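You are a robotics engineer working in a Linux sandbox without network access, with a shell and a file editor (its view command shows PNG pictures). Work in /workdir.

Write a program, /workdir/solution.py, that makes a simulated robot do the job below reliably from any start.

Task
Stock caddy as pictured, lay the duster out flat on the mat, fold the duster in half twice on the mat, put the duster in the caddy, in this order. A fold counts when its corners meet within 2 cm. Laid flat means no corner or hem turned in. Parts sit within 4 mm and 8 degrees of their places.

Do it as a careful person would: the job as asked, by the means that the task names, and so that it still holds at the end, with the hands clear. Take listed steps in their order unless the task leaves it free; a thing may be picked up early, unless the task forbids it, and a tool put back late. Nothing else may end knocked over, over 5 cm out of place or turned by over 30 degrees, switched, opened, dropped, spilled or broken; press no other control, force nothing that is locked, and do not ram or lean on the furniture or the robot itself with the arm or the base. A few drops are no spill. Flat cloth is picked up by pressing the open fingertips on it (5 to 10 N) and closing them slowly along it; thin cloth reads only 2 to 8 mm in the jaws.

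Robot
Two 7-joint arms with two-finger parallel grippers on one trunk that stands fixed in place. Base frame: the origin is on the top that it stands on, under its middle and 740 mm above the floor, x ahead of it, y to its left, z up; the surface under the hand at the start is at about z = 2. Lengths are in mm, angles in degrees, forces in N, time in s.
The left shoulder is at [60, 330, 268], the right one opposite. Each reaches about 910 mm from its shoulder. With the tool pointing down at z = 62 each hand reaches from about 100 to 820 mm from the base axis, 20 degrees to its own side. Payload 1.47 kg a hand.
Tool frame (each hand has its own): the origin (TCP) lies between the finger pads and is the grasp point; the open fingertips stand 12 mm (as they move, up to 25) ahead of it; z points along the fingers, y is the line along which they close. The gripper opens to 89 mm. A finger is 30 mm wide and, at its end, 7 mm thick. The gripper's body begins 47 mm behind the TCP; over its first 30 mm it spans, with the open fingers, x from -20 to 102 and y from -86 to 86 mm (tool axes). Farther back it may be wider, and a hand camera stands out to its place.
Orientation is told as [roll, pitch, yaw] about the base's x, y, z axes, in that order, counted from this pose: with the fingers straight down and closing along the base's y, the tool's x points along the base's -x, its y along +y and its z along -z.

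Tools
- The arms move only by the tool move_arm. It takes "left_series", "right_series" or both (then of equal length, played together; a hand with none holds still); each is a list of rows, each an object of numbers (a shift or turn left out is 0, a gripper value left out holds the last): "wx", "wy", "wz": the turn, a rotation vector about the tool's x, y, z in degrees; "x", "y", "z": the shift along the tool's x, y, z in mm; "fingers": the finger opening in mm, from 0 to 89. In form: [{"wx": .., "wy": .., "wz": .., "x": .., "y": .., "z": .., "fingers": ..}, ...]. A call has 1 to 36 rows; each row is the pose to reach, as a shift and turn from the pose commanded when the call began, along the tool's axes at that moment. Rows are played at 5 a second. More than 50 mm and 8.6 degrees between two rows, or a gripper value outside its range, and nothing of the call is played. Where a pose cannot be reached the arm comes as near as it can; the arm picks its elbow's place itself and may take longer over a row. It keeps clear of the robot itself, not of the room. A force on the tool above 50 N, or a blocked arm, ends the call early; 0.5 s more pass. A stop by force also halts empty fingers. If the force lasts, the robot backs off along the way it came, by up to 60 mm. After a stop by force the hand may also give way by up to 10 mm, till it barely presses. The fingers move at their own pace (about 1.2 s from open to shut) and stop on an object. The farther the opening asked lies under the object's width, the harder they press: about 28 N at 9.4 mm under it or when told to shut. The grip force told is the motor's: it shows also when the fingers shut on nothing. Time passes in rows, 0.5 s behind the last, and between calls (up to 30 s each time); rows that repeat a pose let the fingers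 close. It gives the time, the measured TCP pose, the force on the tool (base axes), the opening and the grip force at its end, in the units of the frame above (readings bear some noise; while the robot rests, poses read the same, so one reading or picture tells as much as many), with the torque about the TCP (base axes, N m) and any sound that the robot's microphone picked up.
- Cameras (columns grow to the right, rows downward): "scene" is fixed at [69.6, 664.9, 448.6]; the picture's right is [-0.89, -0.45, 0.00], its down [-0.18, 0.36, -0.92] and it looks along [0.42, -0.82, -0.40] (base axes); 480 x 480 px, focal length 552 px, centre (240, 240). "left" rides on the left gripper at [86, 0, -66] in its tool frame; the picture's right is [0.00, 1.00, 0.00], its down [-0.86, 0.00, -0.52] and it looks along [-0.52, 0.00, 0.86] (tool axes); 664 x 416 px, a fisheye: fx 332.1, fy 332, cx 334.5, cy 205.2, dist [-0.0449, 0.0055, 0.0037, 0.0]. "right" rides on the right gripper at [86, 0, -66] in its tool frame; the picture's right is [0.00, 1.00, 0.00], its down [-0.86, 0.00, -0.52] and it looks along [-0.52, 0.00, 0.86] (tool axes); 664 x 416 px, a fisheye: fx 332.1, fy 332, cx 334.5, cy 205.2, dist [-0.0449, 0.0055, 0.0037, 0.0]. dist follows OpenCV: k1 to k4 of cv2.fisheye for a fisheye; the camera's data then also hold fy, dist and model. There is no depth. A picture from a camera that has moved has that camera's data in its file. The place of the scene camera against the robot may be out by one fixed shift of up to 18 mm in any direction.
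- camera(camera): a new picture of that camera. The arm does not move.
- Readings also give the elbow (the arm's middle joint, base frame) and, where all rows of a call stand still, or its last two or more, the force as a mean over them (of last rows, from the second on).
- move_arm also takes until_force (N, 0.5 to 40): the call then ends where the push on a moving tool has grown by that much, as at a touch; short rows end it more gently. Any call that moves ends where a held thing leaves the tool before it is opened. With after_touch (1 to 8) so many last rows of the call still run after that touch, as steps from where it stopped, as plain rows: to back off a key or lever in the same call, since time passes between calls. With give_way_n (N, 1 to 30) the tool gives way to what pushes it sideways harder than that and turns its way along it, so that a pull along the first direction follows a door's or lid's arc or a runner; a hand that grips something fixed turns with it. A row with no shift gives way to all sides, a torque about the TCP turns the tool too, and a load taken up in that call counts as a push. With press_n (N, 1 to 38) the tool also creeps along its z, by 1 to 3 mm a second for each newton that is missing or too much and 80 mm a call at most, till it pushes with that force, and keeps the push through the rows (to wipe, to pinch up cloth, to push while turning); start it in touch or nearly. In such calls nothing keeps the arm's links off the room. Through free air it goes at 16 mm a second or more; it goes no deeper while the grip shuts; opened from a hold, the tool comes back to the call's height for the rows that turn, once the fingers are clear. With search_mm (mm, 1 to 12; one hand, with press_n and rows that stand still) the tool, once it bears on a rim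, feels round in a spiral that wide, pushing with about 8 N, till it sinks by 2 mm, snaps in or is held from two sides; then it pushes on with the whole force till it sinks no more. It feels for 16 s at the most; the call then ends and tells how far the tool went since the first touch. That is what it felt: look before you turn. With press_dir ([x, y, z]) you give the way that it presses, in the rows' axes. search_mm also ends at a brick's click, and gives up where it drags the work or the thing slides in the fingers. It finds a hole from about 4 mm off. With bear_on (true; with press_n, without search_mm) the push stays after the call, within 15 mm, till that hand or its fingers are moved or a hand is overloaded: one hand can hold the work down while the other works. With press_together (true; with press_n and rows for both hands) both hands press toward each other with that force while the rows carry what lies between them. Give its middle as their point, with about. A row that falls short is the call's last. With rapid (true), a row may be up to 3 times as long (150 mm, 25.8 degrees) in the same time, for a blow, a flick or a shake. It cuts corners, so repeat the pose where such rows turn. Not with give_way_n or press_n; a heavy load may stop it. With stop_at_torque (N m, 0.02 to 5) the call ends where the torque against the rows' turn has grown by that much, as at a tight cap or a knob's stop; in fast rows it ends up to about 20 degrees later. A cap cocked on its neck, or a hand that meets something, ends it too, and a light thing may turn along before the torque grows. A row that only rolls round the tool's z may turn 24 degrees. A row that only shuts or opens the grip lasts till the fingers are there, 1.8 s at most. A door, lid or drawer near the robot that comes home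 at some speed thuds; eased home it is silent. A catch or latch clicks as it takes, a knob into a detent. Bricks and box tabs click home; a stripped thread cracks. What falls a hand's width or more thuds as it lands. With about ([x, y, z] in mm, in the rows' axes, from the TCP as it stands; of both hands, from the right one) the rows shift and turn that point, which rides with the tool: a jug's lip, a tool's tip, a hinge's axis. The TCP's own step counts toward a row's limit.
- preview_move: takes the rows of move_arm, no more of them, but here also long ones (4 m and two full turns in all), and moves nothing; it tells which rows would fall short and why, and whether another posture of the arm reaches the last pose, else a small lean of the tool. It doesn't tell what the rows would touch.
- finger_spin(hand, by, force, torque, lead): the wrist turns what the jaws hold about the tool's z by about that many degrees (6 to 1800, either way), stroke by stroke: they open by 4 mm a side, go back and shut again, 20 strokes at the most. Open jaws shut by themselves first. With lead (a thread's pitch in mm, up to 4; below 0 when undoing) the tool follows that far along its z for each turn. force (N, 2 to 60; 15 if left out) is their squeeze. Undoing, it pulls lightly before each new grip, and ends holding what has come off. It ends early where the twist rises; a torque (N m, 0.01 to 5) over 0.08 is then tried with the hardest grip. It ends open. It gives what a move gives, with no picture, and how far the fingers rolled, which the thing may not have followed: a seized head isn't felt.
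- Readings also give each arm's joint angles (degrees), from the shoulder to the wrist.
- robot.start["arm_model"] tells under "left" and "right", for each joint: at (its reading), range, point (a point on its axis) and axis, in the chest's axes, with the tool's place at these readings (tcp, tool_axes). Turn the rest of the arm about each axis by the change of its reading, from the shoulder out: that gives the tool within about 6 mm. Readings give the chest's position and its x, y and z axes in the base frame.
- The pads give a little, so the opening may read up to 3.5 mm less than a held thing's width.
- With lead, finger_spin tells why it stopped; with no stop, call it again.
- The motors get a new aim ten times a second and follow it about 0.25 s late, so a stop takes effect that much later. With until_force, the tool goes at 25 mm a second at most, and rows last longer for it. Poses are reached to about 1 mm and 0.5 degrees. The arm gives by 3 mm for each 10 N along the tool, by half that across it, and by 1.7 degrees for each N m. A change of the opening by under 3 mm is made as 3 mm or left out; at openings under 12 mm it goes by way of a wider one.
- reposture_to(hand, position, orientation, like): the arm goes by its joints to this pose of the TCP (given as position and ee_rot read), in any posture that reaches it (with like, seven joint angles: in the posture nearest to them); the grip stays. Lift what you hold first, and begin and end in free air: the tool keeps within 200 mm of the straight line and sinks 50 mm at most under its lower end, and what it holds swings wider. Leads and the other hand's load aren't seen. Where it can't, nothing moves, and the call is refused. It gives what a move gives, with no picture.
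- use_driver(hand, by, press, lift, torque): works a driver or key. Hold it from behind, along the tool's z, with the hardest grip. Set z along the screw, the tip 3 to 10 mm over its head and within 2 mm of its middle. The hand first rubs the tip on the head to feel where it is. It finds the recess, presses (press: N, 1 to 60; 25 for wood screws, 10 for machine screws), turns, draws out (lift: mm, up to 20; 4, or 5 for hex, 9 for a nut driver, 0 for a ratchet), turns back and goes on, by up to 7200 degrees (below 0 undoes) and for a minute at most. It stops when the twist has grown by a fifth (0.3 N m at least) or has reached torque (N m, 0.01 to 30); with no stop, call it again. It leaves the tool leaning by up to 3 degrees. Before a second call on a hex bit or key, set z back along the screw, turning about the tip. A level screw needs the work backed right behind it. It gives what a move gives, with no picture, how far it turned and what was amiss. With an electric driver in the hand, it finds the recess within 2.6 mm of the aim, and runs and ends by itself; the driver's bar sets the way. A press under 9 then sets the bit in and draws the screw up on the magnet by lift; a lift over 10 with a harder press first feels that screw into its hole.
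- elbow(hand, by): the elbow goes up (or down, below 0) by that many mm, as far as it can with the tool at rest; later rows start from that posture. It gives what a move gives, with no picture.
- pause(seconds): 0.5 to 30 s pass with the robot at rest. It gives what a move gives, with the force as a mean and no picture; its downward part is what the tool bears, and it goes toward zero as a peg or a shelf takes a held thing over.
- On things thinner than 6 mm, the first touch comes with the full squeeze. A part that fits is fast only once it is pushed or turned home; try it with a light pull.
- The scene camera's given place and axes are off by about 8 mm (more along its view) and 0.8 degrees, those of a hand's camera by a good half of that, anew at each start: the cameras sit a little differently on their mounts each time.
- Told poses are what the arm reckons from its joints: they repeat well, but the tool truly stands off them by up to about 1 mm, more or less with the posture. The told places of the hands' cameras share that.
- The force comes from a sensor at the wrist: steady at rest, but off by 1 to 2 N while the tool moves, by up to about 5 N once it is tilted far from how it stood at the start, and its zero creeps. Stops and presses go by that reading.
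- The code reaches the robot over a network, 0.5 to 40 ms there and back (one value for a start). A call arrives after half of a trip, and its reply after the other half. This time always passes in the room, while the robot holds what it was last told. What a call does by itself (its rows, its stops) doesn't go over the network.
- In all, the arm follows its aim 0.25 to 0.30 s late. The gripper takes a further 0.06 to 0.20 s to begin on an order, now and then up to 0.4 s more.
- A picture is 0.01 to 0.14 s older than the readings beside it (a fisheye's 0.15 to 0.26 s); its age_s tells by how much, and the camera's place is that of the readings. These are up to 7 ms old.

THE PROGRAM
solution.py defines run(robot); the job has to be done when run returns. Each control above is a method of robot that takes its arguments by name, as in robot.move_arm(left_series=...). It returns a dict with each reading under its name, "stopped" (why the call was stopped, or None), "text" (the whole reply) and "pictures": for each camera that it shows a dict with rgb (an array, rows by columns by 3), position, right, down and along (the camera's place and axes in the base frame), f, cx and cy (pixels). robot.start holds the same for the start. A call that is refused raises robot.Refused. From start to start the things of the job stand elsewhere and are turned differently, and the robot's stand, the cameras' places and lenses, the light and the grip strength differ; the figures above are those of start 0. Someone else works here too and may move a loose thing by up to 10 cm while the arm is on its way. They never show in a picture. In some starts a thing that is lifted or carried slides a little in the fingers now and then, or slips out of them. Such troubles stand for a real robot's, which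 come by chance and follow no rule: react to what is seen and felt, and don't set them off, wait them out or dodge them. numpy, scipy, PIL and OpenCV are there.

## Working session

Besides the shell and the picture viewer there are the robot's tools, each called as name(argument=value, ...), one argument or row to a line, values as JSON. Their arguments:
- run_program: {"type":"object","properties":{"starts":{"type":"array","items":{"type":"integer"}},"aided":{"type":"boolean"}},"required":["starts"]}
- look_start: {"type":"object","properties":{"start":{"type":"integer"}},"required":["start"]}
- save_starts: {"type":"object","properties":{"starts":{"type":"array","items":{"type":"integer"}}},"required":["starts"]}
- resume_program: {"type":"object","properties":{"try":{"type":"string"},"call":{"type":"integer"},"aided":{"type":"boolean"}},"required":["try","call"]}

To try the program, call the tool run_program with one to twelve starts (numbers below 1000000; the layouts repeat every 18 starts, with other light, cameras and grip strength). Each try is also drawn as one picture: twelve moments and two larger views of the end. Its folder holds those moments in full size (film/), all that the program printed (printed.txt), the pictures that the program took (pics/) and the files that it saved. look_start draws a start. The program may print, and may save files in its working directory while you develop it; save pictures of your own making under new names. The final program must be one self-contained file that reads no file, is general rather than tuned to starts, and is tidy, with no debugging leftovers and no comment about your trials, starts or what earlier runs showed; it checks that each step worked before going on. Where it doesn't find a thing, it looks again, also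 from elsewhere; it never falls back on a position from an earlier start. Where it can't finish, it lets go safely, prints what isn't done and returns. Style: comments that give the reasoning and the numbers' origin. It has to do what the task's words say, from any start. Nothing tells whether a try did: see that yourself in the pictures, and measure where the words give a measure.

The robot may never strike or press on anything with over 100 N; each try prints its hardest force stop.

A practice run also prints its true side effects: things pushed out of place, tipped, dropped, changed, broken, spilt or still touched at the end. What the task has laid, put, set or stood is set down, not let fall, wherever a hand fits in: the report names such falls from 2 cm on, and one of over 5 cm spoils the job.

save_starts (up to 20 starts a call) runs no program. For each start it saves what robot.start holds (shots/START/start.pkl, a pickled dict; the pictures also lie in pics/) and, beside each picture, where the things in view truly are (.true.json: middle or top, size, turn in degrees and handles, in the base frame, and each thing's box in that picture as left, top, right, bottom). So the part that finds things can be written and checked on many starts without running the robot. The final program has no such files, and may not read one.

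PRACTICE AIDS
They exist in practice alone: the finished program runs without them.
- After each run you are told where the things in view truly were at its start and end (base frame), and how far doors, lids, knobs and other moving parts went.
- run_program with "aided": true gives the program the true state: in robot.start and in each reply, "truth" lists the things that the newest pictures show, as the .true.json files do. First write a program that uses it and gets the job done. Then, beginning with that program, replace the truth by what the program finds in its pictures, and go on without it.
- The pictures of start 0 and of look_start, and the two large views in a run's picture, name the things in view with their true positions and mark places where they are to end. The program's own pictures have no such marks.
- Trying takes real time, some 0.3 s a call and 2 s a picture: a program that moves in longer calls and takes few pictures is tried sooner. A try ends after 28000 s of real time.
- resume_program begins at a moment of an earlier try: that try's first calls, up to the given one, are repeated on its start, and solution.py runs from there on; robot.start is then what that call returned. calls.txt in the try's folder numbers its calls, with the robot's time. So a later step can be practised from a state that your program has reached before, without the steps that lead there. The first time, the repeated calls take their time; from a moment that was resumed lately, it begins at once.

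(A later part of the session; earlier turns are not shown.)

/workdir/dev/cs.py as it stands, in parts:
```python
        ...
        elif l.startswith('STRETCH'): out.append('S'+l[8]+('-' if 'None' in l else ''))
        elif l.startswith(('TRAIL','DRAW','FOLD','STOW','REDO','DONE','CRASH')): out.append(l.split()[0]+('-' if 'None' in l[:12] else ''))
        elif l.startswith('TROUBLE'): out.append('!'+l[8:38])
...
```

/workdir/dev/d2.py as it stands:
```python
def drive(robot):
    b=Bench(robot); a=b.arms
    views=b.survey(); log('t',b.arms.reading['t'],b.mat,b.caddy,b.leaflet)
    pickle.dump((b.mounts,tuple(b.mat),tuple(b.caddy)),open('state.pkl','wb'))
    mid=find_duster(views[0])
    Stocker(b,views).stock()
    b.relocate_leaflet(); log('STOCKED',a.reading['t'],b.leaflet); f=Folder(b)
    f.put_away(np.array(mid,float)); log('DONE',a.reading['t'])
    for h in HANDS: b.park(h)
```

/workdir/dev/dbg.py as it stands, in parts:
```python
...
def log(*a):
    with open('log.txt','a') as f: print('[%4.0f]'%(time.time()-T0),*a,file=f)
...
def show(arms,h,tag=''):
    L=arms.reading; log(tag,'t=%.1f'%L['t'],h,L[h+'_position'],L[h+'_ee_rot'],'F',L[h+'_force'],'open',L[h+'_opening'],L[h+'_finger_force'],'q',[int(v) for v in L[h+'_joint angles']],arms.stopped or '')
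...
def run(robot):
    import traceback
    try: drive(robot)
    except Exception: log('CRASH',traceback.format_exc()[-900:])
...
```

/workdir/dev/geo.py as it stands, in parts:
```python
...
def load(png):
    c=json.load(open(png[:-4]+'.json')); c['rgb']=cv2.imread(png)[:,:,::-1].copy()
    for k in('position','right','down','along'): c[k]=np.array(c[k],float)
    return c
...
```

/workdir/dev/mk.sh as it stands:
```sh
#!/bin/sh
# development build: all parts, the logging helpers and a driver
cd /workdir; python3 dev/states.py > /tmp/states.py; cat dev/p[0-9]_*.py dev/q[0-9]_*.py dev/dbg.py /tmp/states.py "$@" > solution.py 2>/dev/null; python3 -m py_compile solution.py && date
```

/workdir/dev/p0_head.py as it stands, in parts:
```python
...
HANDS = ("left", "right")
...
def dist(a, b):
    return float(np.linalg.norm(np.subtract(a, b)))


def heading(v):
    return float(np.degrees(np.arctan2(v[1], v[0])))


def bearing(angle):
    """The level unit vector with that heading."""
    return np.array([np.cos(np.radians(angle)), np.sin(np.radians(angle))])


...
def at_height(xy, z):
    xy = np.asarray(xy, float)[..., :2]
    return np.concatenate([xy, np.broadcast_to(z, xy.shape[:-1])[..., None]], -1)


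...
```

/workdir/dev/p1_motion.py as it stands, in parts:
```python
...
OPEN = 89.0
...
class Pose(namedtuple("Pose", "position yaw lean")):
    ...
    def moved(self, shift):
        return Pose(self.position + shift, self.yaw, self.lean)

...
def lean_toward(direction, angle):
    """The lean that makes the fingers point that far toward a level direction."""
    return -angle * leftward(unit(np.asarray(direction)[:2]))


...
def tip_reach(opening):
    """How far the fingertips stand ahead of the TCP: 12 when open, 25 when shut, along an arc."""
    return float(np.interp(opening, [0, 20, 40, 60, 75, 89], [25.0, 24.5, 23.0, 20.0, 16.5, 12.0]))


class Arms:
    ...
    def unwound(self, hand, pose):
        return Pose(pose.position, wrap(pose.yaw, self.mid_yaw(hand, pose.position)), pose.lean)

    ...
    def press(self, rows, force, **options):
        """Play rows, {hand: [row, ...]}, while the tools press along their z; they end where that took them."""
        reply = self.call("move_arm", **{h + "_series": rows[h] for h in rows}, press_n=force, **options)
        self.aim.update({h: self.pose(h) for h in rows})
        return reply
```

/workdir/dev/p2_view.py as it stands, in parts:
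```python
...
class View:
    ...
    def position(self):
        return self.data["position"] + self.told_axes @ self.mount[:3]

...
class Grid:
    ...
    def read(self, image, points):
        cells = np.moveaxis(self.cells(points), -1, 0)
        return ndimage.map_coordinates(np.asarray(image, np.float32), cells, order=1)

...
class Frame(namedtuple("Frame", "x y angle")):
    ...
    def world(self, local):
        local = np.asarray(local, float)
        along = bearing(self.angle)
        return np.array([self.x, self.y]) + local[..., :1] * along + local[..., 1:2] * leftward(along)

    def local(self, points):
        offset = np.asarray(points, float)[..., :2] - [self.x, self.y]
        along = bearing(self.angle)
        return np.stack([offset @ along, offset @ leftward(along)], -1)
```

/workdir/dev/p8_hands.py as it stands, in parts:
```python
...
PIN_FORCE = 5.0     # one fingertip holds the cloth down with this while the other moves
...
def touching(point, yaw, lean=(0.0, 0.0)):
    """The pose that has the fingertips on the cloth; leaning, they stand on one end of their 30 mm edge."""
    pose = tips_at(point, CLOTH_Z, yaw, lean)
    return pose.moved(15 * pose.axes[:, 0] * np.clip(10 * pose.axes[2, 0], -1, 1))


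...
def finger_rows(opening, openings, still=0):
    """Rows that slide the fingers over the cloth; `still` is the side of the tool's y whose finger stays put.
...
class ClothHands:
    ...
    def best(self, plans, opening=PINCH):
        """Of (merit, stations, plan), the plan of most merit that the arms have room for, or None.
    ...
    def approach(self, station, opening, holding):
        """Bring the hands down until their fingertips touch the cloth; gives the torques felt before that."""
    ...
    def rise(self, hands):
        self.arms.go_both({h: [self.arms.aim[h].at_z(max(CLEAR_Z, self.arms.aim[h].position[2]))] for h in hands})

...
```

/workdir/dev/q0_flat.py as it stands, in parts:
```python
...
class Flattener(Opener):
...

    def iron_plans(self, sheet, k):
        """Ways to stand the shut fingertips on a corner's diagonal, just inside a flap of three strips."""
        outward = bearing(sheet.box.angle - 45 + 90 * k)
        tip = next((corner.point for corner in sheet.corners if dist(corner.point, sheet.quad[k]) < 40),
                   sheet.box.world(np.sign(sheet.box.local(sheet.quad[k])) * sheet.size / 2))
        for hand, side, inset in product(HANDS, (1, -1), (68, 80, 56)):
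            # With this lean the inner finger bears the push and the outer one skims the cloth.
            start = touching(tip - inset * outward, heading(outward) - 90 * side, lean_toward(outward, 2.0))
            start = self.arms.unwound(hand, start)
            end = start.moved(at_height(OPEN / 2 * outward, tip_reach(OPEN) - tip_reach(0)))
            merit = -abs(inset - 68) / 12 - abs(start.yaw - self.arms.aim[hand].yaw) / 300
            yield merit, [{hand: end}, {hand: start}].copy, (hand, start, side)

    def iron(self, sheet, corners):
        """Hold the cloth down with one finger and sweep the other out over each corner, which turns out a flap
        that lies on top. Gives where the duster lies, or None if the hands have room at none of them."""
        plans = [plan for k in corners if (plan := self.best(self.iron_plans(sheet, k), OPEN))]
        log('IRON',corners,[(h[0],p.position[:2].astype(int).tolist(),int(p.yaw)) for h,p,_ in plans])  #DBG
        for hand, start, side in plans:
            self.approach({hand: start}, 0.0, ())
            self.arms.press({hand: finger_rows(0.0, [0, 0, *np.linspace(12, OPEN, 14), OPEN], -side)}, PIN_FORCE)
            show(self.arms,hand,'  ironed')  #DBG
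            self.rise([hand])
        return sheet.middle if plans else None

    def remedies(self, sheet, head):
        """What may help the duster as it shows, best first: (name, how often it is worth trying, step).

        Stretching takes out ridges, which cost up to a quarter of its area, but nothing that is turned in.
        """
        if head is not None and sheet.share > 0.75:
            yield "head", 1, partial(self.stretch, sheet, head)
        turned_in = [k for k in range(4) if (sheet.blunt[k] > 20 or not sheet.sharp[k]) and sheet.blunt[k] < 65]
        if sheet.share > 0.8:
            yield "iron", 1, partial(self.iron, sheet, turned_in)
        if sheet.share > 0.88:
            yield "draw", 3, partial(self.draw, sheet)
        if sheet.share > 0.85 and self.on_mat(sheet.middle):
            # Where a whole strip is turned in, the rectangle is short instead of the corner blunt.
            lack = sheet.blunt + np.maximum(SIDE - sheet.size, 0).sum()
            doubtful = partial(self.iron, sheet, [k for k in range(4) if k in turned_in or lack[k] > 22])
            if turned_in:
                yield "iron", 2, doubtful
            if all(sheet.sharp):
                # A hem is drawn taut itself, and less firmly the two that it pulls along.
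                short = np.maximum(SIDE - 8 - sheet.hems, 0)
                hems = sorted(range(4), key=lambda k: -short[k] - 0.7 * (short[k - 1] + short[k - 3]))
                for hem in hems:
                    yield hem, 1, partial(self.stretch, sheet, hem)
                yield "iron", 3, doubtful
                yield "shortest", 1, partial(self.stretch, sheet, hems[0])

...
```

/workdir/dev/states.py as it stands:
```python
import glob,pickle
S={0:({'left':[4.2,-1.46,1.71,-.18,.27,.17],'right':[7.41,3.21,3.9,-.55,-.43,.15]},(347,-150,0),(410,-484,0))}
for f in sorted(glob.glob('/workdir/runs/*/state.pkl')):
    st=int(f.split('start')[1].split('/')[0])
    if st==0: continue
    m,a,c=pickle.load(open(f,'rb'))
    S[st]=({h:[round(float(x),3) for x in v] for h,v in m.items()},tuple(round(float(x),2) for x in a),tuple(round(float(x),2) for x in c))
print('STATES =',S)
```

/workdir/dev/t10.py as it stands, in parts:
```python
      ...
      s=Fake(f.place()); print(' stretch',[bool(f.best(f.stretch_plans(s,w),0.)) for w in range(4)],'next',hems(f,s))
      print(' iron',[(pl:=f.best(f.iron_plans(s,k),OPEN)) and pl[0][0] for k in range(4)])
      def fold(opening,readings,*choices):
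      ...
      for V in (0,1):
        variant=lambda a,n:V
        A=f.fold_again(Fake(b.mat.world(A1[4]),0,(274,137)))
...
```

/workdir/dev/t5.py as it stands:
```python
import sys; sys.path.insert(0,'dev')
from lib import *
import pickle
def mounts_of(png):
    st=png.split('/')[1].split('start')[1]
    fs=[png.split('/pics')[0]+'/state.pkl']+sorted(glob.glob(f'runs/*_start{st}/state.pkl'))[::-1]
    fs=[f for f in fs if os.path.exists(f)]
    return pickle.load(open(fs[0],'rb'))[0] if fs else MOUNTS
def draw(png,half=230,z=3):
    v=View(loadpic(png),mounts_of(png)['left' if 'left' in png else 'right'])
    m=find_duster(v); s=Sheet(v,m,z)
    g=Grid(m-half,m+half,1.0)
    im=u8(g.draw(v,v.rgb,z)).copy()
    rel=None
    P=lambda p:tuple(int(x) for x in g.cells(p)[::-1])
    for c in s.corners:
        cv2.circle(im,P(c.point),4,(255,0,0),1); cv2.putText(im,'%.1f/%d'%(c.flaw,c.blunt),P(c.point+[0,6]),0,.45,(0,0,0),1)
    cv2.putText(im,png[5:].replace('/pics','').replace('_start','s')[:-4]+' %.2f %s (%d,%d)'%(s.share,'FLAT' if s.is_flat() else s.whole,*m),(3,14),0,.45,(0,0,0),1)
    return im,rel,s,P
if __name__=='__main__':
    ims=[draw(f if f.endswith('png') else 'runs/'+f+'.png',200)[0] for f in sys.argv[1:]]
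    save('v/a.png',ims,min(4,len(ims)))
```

```bash
cd /workdir && sed -i 's/        variant=lambda a,n:V/        import lib; lib.variant=lambda a,n:V/' dev/t10.py && python3 dev/t10.py fold | cut -c1-260
```

```text
MAT (347, -150)
 stretch [True, True, True, False] next {'f': (1, -90, 16), 'l': (1, 0, 0), 'n': None, 'r': None}
 iron ['r', 'r', 'l', None]
 fold 41.0 (18, {'left': 0.0, 'right': 0.0}, 180, 1, (-4, 80), 20.0, 0) {'l': (353, -25, 28, 90, 0), 'r': (353, -263, 28, 90, 0)} {'l': (224, -3, 34, 180, 19), 'r': (462, -3, 34, 180, 19)} 9 14 6.2s
 fold 41.0 (7, {'left': 180.0, 'right': 0.0}, 90, 1, (40, 50), 20.0, 0) {'l': (343, -8, 28, 270, 0), 'r': (343, -131, 28, 90, 0)} {'l': (453, -38, 34, 270, 19), 'r': (453, -161, 34, 90, 19)} 13 13 3.0s
 fold 68.7 (7, {'left': 180.0, 'right': 0.0}, 90, 1, (40, 50), 20.0, 0) {'l': (343, -8, 28, 270, 0), 'r': (343, -131, 28, 90, 0)} {'l': (439, -38, 34, 270, 19), 'r': (439, -161, 34, 90, 19)} 13 13 2.9s
 stow ((1, -90, 15, -8, 6), {'r': (443, -100, 27, -90, 1)}, {'r': (280, -401, 194, -180, 14)}, {'r': (280, -521, 38, -180, 0)}, '8')
MAT (347, -250)
 stretch [True, True, True, False] next {'f': (1, -90, 16), 'l': (-1, 180, 0), 'n': (-1, 180, 24), 'r': None}
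 iron ['r', 'r', 'l', None]
 fold 41.0 (30, {'left': 180.0, 'right': 180.0}, 0, -1, (-4, 80), 20.0, 0) {'l': (353, -137, 28, 270, 0), 'r': (353, -351, 28, 270, 0)} {'l': (450, -103, 34, 180, 19), 'r': (236, -103, 34, 180, 19)} 17 17 3.5s
 fold 41.0 (7, {'left': 180.0, 'right': 0.0}, 90, 1, (40, 80), 20.0, 0) {'l': (343, -108, 28, 270, 0), 'r': (343, -231, 28, 90, 0)} {'l': (453, -108, 34, 270, 19), 'r': (453, -231, 34, 90, 19)} 12 13 3.5s
 fold 68.7 (7, {'left': 180.0, 'right': 0.0}, 90, 1, (40, 80), 20.0, 0) {'l': (343, -108, 28, 270, 0), 'r': (343, -231, 28, 90, 0)} {'l': (439, -108, 34, 270, 19), 'r': (439, -231, 34, 90, 19)} 12 13 3.2s
 stow ((-1, -90, 15, 0, 6), {'r': (443, -170, 27, -270, 1)}, {'r': (288, -501, 194, -360, 14)}, {'r': (288, -621, 38, -360, 0)}, '22')
MAT (297, -200)
 stretch [True, True, False, False] next {'f': (1, -90, 16), 'l': (1, 0, 0), 'n': None, 'r': None}
 iron ['r', 'r', 'l', None]
 fold 41.0 (30, {'left': 180.0, 'right': 180.0}, 0, -1, (-4, 80), 20.0, 35) {'l': (306, -83, 28, 270, 0), 'r': (306, -297, 28, 270, 0)} {'l': (400, -53, 34, 180, 19), 'r': (186, -53, 34, 180, 19)} 16 16 5.1s
 fold 41.0 (11, {'left': 180.0, 'right': 0.0}, 90, 1, (40, 50), 20.0, 0) {'l': (293, -62, 28, 270, 0), 'r': (293, -177, 28, 90, 0)} {'l': (403, -92, 34, 270, 19), 'r': (403, -207, 34, 90, 19)} 5 5 3.2s
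 fold 68.7 (11, {'left': 180.0, 'right': 0.0}, 90, 1, (40, 50), 20.0, 0) {'l': (293, -62, 28, 270, 0), 'r': (293, -177, 28, 90, 0)} {'l': (389, -92, 34, 270, 19), 'r': (389, -207, 34, 90, 19)} 5 5 3.3s
 stow ((-1, -90, 15, 0, 6), {'r': (393, -150, 27, -270, 1)}, {'r': (238, -451, 194, -360, 14)}, {'r': (238, -571, 38, -360, 0)}, '19')
MAT (297, -250)
 stretch [True, True, False, False] next {'f': (1, -90, 16), 'l': (-1, 180, 0), 'n': None, 'r': None}
 iron ['r', 'r', 'l', None]
 fold 41.0 (30, {'left': 180.0, 'right': 180.0}, 0, -1, (10, 98), 20.0, 35) {'l': (303, -137, 28, 270, 0), 'r': (303, -351, 28, 270, 0)} {'l': (414, -85, 34, 180, 19), 'r': (200, -85, 34, 180, 19)} 7 12 9.0s
 fold 41.0 (11, {'left': 180.0, 'right': 0.0}, 90, 1, (40, 50), 20.0, 0) {'l': (307, -94, 28, 270, 0), 'r': (307, -209, 28, 90, 0)} {'l': (403, -142, 34, 270, 19), 'r': (403, -257, 34, 90, 19)} 4 5 3.2s
 fold 68.7 (11, {'left': 180.0, 'right': 0.0}, 90, 1, (40, 50), 20.0, 0) {'l': (307, -94, 28, 270, 0), 'r': (307, -209, 28, 90, 0)} {'l': (389, -142, 34, 270, 19), 'r': (389, -257, 34, 90, 19)} 4 5 3.5s
 stow ((-1, -90, 15, 0, 6), {'r': (393, -200, 27, -270, 1)}, {'r': (238, -501, 194, -360, 14)}, {'r': (238, -621, 38, -360, 0)}, '24')
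MAT (247, -200)
 stretch [True, True, False, False] next {'f': (1, 0, 0), 'l': None, 'n': None, 'r': None}
 iron ['l', 'r', 'l', None]
 fold 41.0 (30, {'left': 180.0, 'right': 180.0}, 0, -1, (10, 98), 20.0, 35) {'l': (271, -69, 28, 270, 0), 'r': (271, -283, 28, 270, 0)} {'l': (364, -35, 34, 180, 19), 'r': (150, -35, 34, 180, 19)} 2 5 9.7s
 fold 41.0 (11, {'left': 180.0, 'right': 0.0}, 90, 1, (40, 50), 20.0, 0) {'l': (257, -44, 28, 270, 0), 'r': (257, -159, 28, 90, 0)} {'l': (353, -92, 34, 270, 19), 'r': (353, -207, 34, 90, 19)} 2 5 3.5s
 fold 68.7 (11, {'left': 180.0, 'right': 0.0}, 90, 1, (40, 50), 20.0, 0) {'l': (257, -44, 28, 270, 0), 'r': (257, -159, 28, 90, 0)} {'l': (339, -92, 34, 270, 19), 'r': (339, -207, 34, 90, 19)} 2 5 3.6s
 stow ((-1, -90, 15, 0, 6), {'r': (343, -150, 27, -270, 1)}, {'r': (188, -451, 194, -360, 14)}, {'r': (188, -571, 38, -360, 0)}, '4')
```

```bash
cd /workdir && python3 - <<'EOF'
def sub(fn, old, new, count=1):
    s=open(fn).read()
    assert old in s, (fn, old[:60])
    open(fn,'w').write(s.replace(old,new,count))
def between(fn,a,b,new):
    s=open(fn).read(); i=s.index(a); j=s.index(b,i) if b else len(s)
    open(fn,'w').write(s[:i]+new+s[j:])
between('dev/q0_flat.py','    def iron_plans','    def remedies','''    def iron_plans(self, sheet, k, opening):
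        """Ways to stand the shut fingertips on a corner's diagonal, so far in that opening them just clears it."""
        outward = bearing(sheet.box.angle - 45 + 90 * k)
        tip = next((corner.point for corner in sheet.corners if dist(corner.point, sheet.quad[k]) < 40),
                   sheet.box.world(np.sign(sheet.box.local(sheet.quad[k])) * sheet.size / 2))
        for hand, side, beyond in product(HANDS, (1, -1), (21, 9)):
            # With this lean the inner finger bears the push and the outer one skims the cloth.
            start = self.arms.unwound(hand, touching(tip - (opening - beyond) * outward, heading(outward) - 90 * side,
                                                     lean_toward(outward, 2.0)))
            end = start.moved(at_height(opening / 2 * outward, tip_reach(opening) - tip_reach(0)))
            rows = finger_rows(0.0, [0, 0, *np.arange(12, opening, 6), opening, opening], -side)
            merit = beyond / 12 - abs(start.yaw - self.arms.aim[hand].yaw) / 300
            yield merit, [{hand: end}, {hand: start}].copy, (hand, start, rows)

    def iron(self, sheet, corners):
        """Hold the cloth down with one finger and sweep the other out over each corner, which turns out a flap
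        that lies on top. Gives where the duster lies, or None if the hands have room at none of them."""
        middle = None
        for k in corners:
            plan = self.best(self.iron_plans(sheet, k, OPEN), OPEN) or self.best(self.iron_plans(sheet, k, 55.0), 55.0)
            log('IRON',k,plan and (plan[0],plan[1].position[:2].astype(int).tolist(),int(plan[1].yaw),plan[2][-1]['fingers']))  #DBG
            if plan:
                hand, start, rows = plan
                self.approach({hand: start}, 0.0, ())
                self.arms.press({hand: rows}, PIN_FORCE)
                show(self.arms,hand,'  ironed')  #DBG
                self.rise([hand])
                middle = sheet.middle
        return middle

''')
sub('dev/t10.py',"[(pl:=f.best(f.iron_plans(s,k),OPEN)) and pl[0][0] for k in range(4)])","[(pl:=f.best(f.iron_plans(s,k,o),o)) and pl[0][0] for o in (89.,55.) for k in range(4)])\n      if 'only' in sys.argv: continue")
sub('dev/cs.py',"('TRAIL','DRAW',","('TRAIL','IRON','REHEARSE','TIMEUP','DRAW',")
sub('dev/cs.py',"l.split()[0]+('-' if 'None' in l[:12] else '')","l.split()[0].replace('IRON','I'+l[5:6])+('-' if 'None' in l[:12] else '')")
EOF
python3 dev/t10.py fold only | grep iron; sh dev/mk.sh dev/d2.py; python3 dev/mock.py 059_start1 2>&1 | grep -v "open\|head" | tail -12
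```

```text
 iron ['r', 'r', 'l', None, 'r', 'r', 'l', None]
 iron ['r', 'r', 'l', None, 'r', 'r', 'l', None]
 iron ['r', 'r', 'l', None, 'r', 'r', 'l', None]
 iron ['r', 'r', 'l', None, 'r', 'r', 'l', None]
 iron ['l', 'r', 'l', None, 'l', 'r', 'r', None]
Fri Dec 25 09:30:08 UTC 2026
8 0.98 iron none 0.0s cpu 0 sim
8 0.98 draw none 0.0s cpu 0 sim
8 0.98 2 ok 0.1s cpu 15 sim
8 0.98 1 ok 0.1s cpu 22 sim
8 0.98 3 none 0.1s cpu 0 sim
8 0.98 0 ok 0.0s cpu 22 sim
8 0.98 iron none 0.0s cpu 0 sim
8 0.98 shortest ok 0.1s cpu 15 sim
8 0.98 fold1 ok 2.5s cpu 39 sim
9 0.51 fold2 ok 4.0s cpu 38 sim
10 0.26 stow ok 0.2s cpu 61 sim
11 0.25 set_down none 0.0s cpu 3 sim
```

```bash
cd /workdir && python3 - <<'EOF'
def between(fn,a,b,new):
    s=open(fn).read(); i=s.index(a); j=s.index(b,i) if b else len(s)
    open(fn,'w').write(s[:i]+new+s[j:])
between('dev/q0_flat.py','    def iron_plans','    def remedies','''    def iron_plans(self, sheet, k):
        """Ways to stand the shut fingertips on a corner's diagonal, just inside a flap of three strips."""
        outward = bearing(sheet.box.angle - 45 + 90 * k)
        tip = next((corner.point for corner in sheet.corners if dist(corner.point, sheet.quad[k]) < 40),
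                   sheet.box.world(np.sign(sheet.box.local(sheet.quad[k])) * sheet.size / 2))
        for hand, side, inset in product(HANDS, (1, -1), (68, 80)):
            # With this lean the inner finger bears the push and the outer one skims the cloth.
            start = touching(tip - inset * outward, heading(outward) - 90 * side, lean_toward(outward, 2.0))
            start = self.arms.unwound(hand, start)
            end = start.moved(at_height(OPEN / 2 * outward, tip_reach(OPEN) - tip_reach(0)))
            merit = -inset / 12 - abs(start.yaw - self.arms.aim[hand].yaw) / 300
            yield merit, [{hand: end}, {hand: start}].copy, (hand, start, side)

    def iron(self, sheet, corners):
        """Hold the cloth down with one finger and sweep the other out over each corner, which turns out a flap
        that lies on top. Gives where the duster lies, or None if the hands have room at none of them."""
        plans = [plan for k in corners if (plan := self.best(self.iron_plans(sheet, k), OPEN))]
        if corners: log('IRON',''.join(map(str,corners)),[(h[0],p.position[:2].astype(int).tolist(),int(p.yaw)) for h,p,_ in plans] or None)  #DBG
        for hand, start, side in plans:
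            self.approach({hand: start}, 0.0, ())
            self.arms.press({hand: finger_rows(0.0, [0, 0, *np.linspace(12, OPEN, 14), OPEN], -side)}, PIN_FORCE)
            show(self.arms,hand,'  ironed')  #DBG
            self.rise([hand])
        return sheet.middle if plans else None

''')
s=open('dev/t10.py').read().replace("[(pl:=f.best(f.iron_plans(s,k,o),o)) and pl[0][0] for o in (89.,55.) for k in range(4)]","[(pl:=f.best(f.iron_plans(s,k),OPEN)) and pl[0][0] for k in range(4)]"); open('dev/t10.py','w').write(s)
s=open('dev/cs.py').read().replace("'I'+l[5:6]","'I'+''.join(l.split()[1:2])").replace("l[:12] else","l[:15] else"); open('dev/cs.py','w').write(s)
EOF
sed -i 's/^CAP=.*/CAP=4000/' dev/dbg.py; sh dev/mk.sh dev/d2.py; python3 dev/mock.py 059_start1 2>&1 | grep  "iron\|fold\|stow\|Error" | tail -12
python3 - <<'EOF'
import pickle
for st in range(18):
    try: s=pickle.load(open(f'/workdir/shots/{st}/start.pkl','rb')); print(st,int(abs(sum(s['left_position'])+sum(s['right_position']))*10+.5)%2,end='; ')
    except Exception as e: print(st,'-',end='; ')
EOF
```

```text
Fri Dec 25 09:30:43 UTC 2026
3 0.9 iron ok 0.0s cpu 16 sim
4 0.96 iron none 0.0s cpu 0 sim
5 0.87 iron none 0.0s cpu 0 sim
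6 0.96 iron ok 0.0s cpu 14 sim
7 0.96 iron none 0.0s cpu 0 sim
7 0.96 iron none 0.0s cpu 0 sim
8 0.98 iron none 0.0s cpu 0 sim
8 0.98 iron none 0.0s cpu 0 sim
8 0.98 fold1 ok 2.9s cpu 39 sim
9 0.51 fold2 ok 3.9s cpu 38 sim
10 0.26 stow ok 0.2s cpu 61 sim
0 0; 1 1; 2 0; 3 1; 4 0; 5 0; 6 0; 7 1; 8 0; 9 1; 10 0; 11 1; 12 1; 13 1; 14 0; 15 0; 16 1; 17 0; 
```

```bash
cd /workdir && sed -i 's/^CAP=.*/CAP=25/' dev/dbg.py && sed -i 's/^    import traceback$/    import traceback; log("clock",time.strftime("%H:%M:%S"))/' dev/dbg.py && sh dev/mk.sh dev/d2.py
```

```text
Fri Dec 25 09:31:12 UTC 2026
```

run_program(
  starts=[0],
  aided=true,
)

```text
start 0: the program ran to its end; ended at 15 s after 14 calls; force stops 0; side effects: none; picture: runs/060_start0/film.png
truly, at the start (base frame, mm): screen spray middle [449.0, 274.0, 58.0], turned 85.0 degrees; swab tube middle [626.0, 182.0, 45.0], turned -84.0 degrees; air blower middle [498.0, 130.0, 54.0], turned -149.0 degrees; keyboard brush middle [426.0, 58.0, 48.0], turned -137.0 degrees; putty pot middle [402.0, 115.0, 30.0], turned 148.0 degrees; duster middle [184.0, 205.0, 17.0], its own corners [[280.0, 258.0, 1.0], [250.0, 203.0, 29.0], [96.0, 129.0, 1.0], [108.0, 250.0, 17.0]], 25% lying open; mat top [347.0, -150.0, 2.0], turned -90.0 degrees; caddy top [288.0, -475.0, 4.0], turned -90.0 degrees; leaflet middle [643.0, -158.0, 133.0], turned -89.0 degrees
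truly, at the end (base frame, mm): screen spray middle [449.0, 274.0, 58.0], turned 85.0 degrees; swab tube middle [626.0, 182.0, 45.0], turned -84.0 degrees; air blower middle [498.0, 130.0, 54.0], turned -149.0 degrees; keyboard brush middle [426.0, 58.0, 48.0], turned -137.0 degrees; putty pot middle [402.0, 115.0, 30.0], turned 148.0 degrees; duster middle [184.0, 205.0, 17.0], its own corners [[280.0, 258.0, 1.0], [250.0, 203.0, 29.0], [96.0, 129.0, 1.0], [108.0, 250.0, 17.0]], 25% lying open; mat top [347.0, -150.0, 2.0], turned -90.0 degrees; caddy top [288.0, -475.0, 4.0], turned -90.0 degrees; caddy middle [317.0, -475.0, 15.0], turned -90.0 degrees; leaflet middle [643.0, -158.0, 133.0], turned -89.0 degrees; black plug middle [339.0, -779.0, 6.0], turned -90.0 degrees; black video lead middle [264.0, -825.0, 3.0]
```

run_program(
  starts=[14],
  aided=true,
)

```text
start 14: the program ran to its end; ended at 16 s after 14 calls; force stops 0; side effects: none; picture: runs/061_start14/film.png
truly, at the start (base frame, mm): screen spray middle [335.0, 95.0, 58.0], turned 109.0 degrees; swab tube middle [411.0, 176.0, 45.0], turned -103.0 degrees; air blower middle [541.0, 204.0, 54.0], turned -69.0 degrees; keyboard brush middle [560.0, 301.0, 48.0], turned 58.0 degrees; putty pot middle [438.0, 118.0, 30.0], turned 111.0 degrees; duster middle [201.0, 198.0, 15.0], its own corners [[306.0, 178.0, 1.0], [238.0, 148.0, 25.0], [93.0, 191.0, 2.0], [187.0, 294.0, 1.0]], 27% lying open; mat top [347.0, -150.0, 2.0], turned -90.0 degrees; caddy top [288.0, -475.0, 4.0], turned -90.0 degrees; leaflet middle [645.0, -152.0, 133.0], turned -89.0 degrees
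truly, at the end (base frame, mm): screen spray middle [335.0, 95.0, 58.0], turned 109.0 degrees; swab tube middle [411.0, 176.0, 45.0], turned -103.0 degrees; air blower middle [541.0, 204.0, 54.0], turned -69.0 degrees; keyboard brush middle [560.0, 301.0, 48.0], turned 58.0 degrees; putty pot middle [438.0, 118.0, 30.0], turned 111.0 degrees; duster middle [201.0, 198.0, 15.0], its own corners [[306.0, 178.0, 1.0], [238.0, 148.0, 25.0], [93.0, 191.0, 2.0], [187.0, 294.0, 1.0]], 27% lying open; mat top [347.0, -150.0, 2.0], turned -90.0 degrees; caddy top [288.0, -475.0, 4.0], turned -90.0 degrees; caddy middle [317.0, -475.0, 15.0], turned -90.0 degrees; leaflet middle [645.0, -152.0, 133.0], turned -89.0 degrees; black plug middle [338.0, -779.0, 6.0], turned -90.0 degrees; black video lead middle [263.0, -825.0, 3.0]
```

```bash
cd /workdir && cat runs/06*/log.txt | cut -c1-200
```

```text
[   0] clock 09:31:51
[  25] TIMEUP
[   0] clock 09:33:00
[  25] TIMEUP
```

```bash
cd /workdir && sed -i 's/^CAP=.*/CAP=3900/' dev/dbg.py && sh dev/mk.sh dev/d2.py
```

```text
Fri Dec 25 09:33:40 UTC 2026
```

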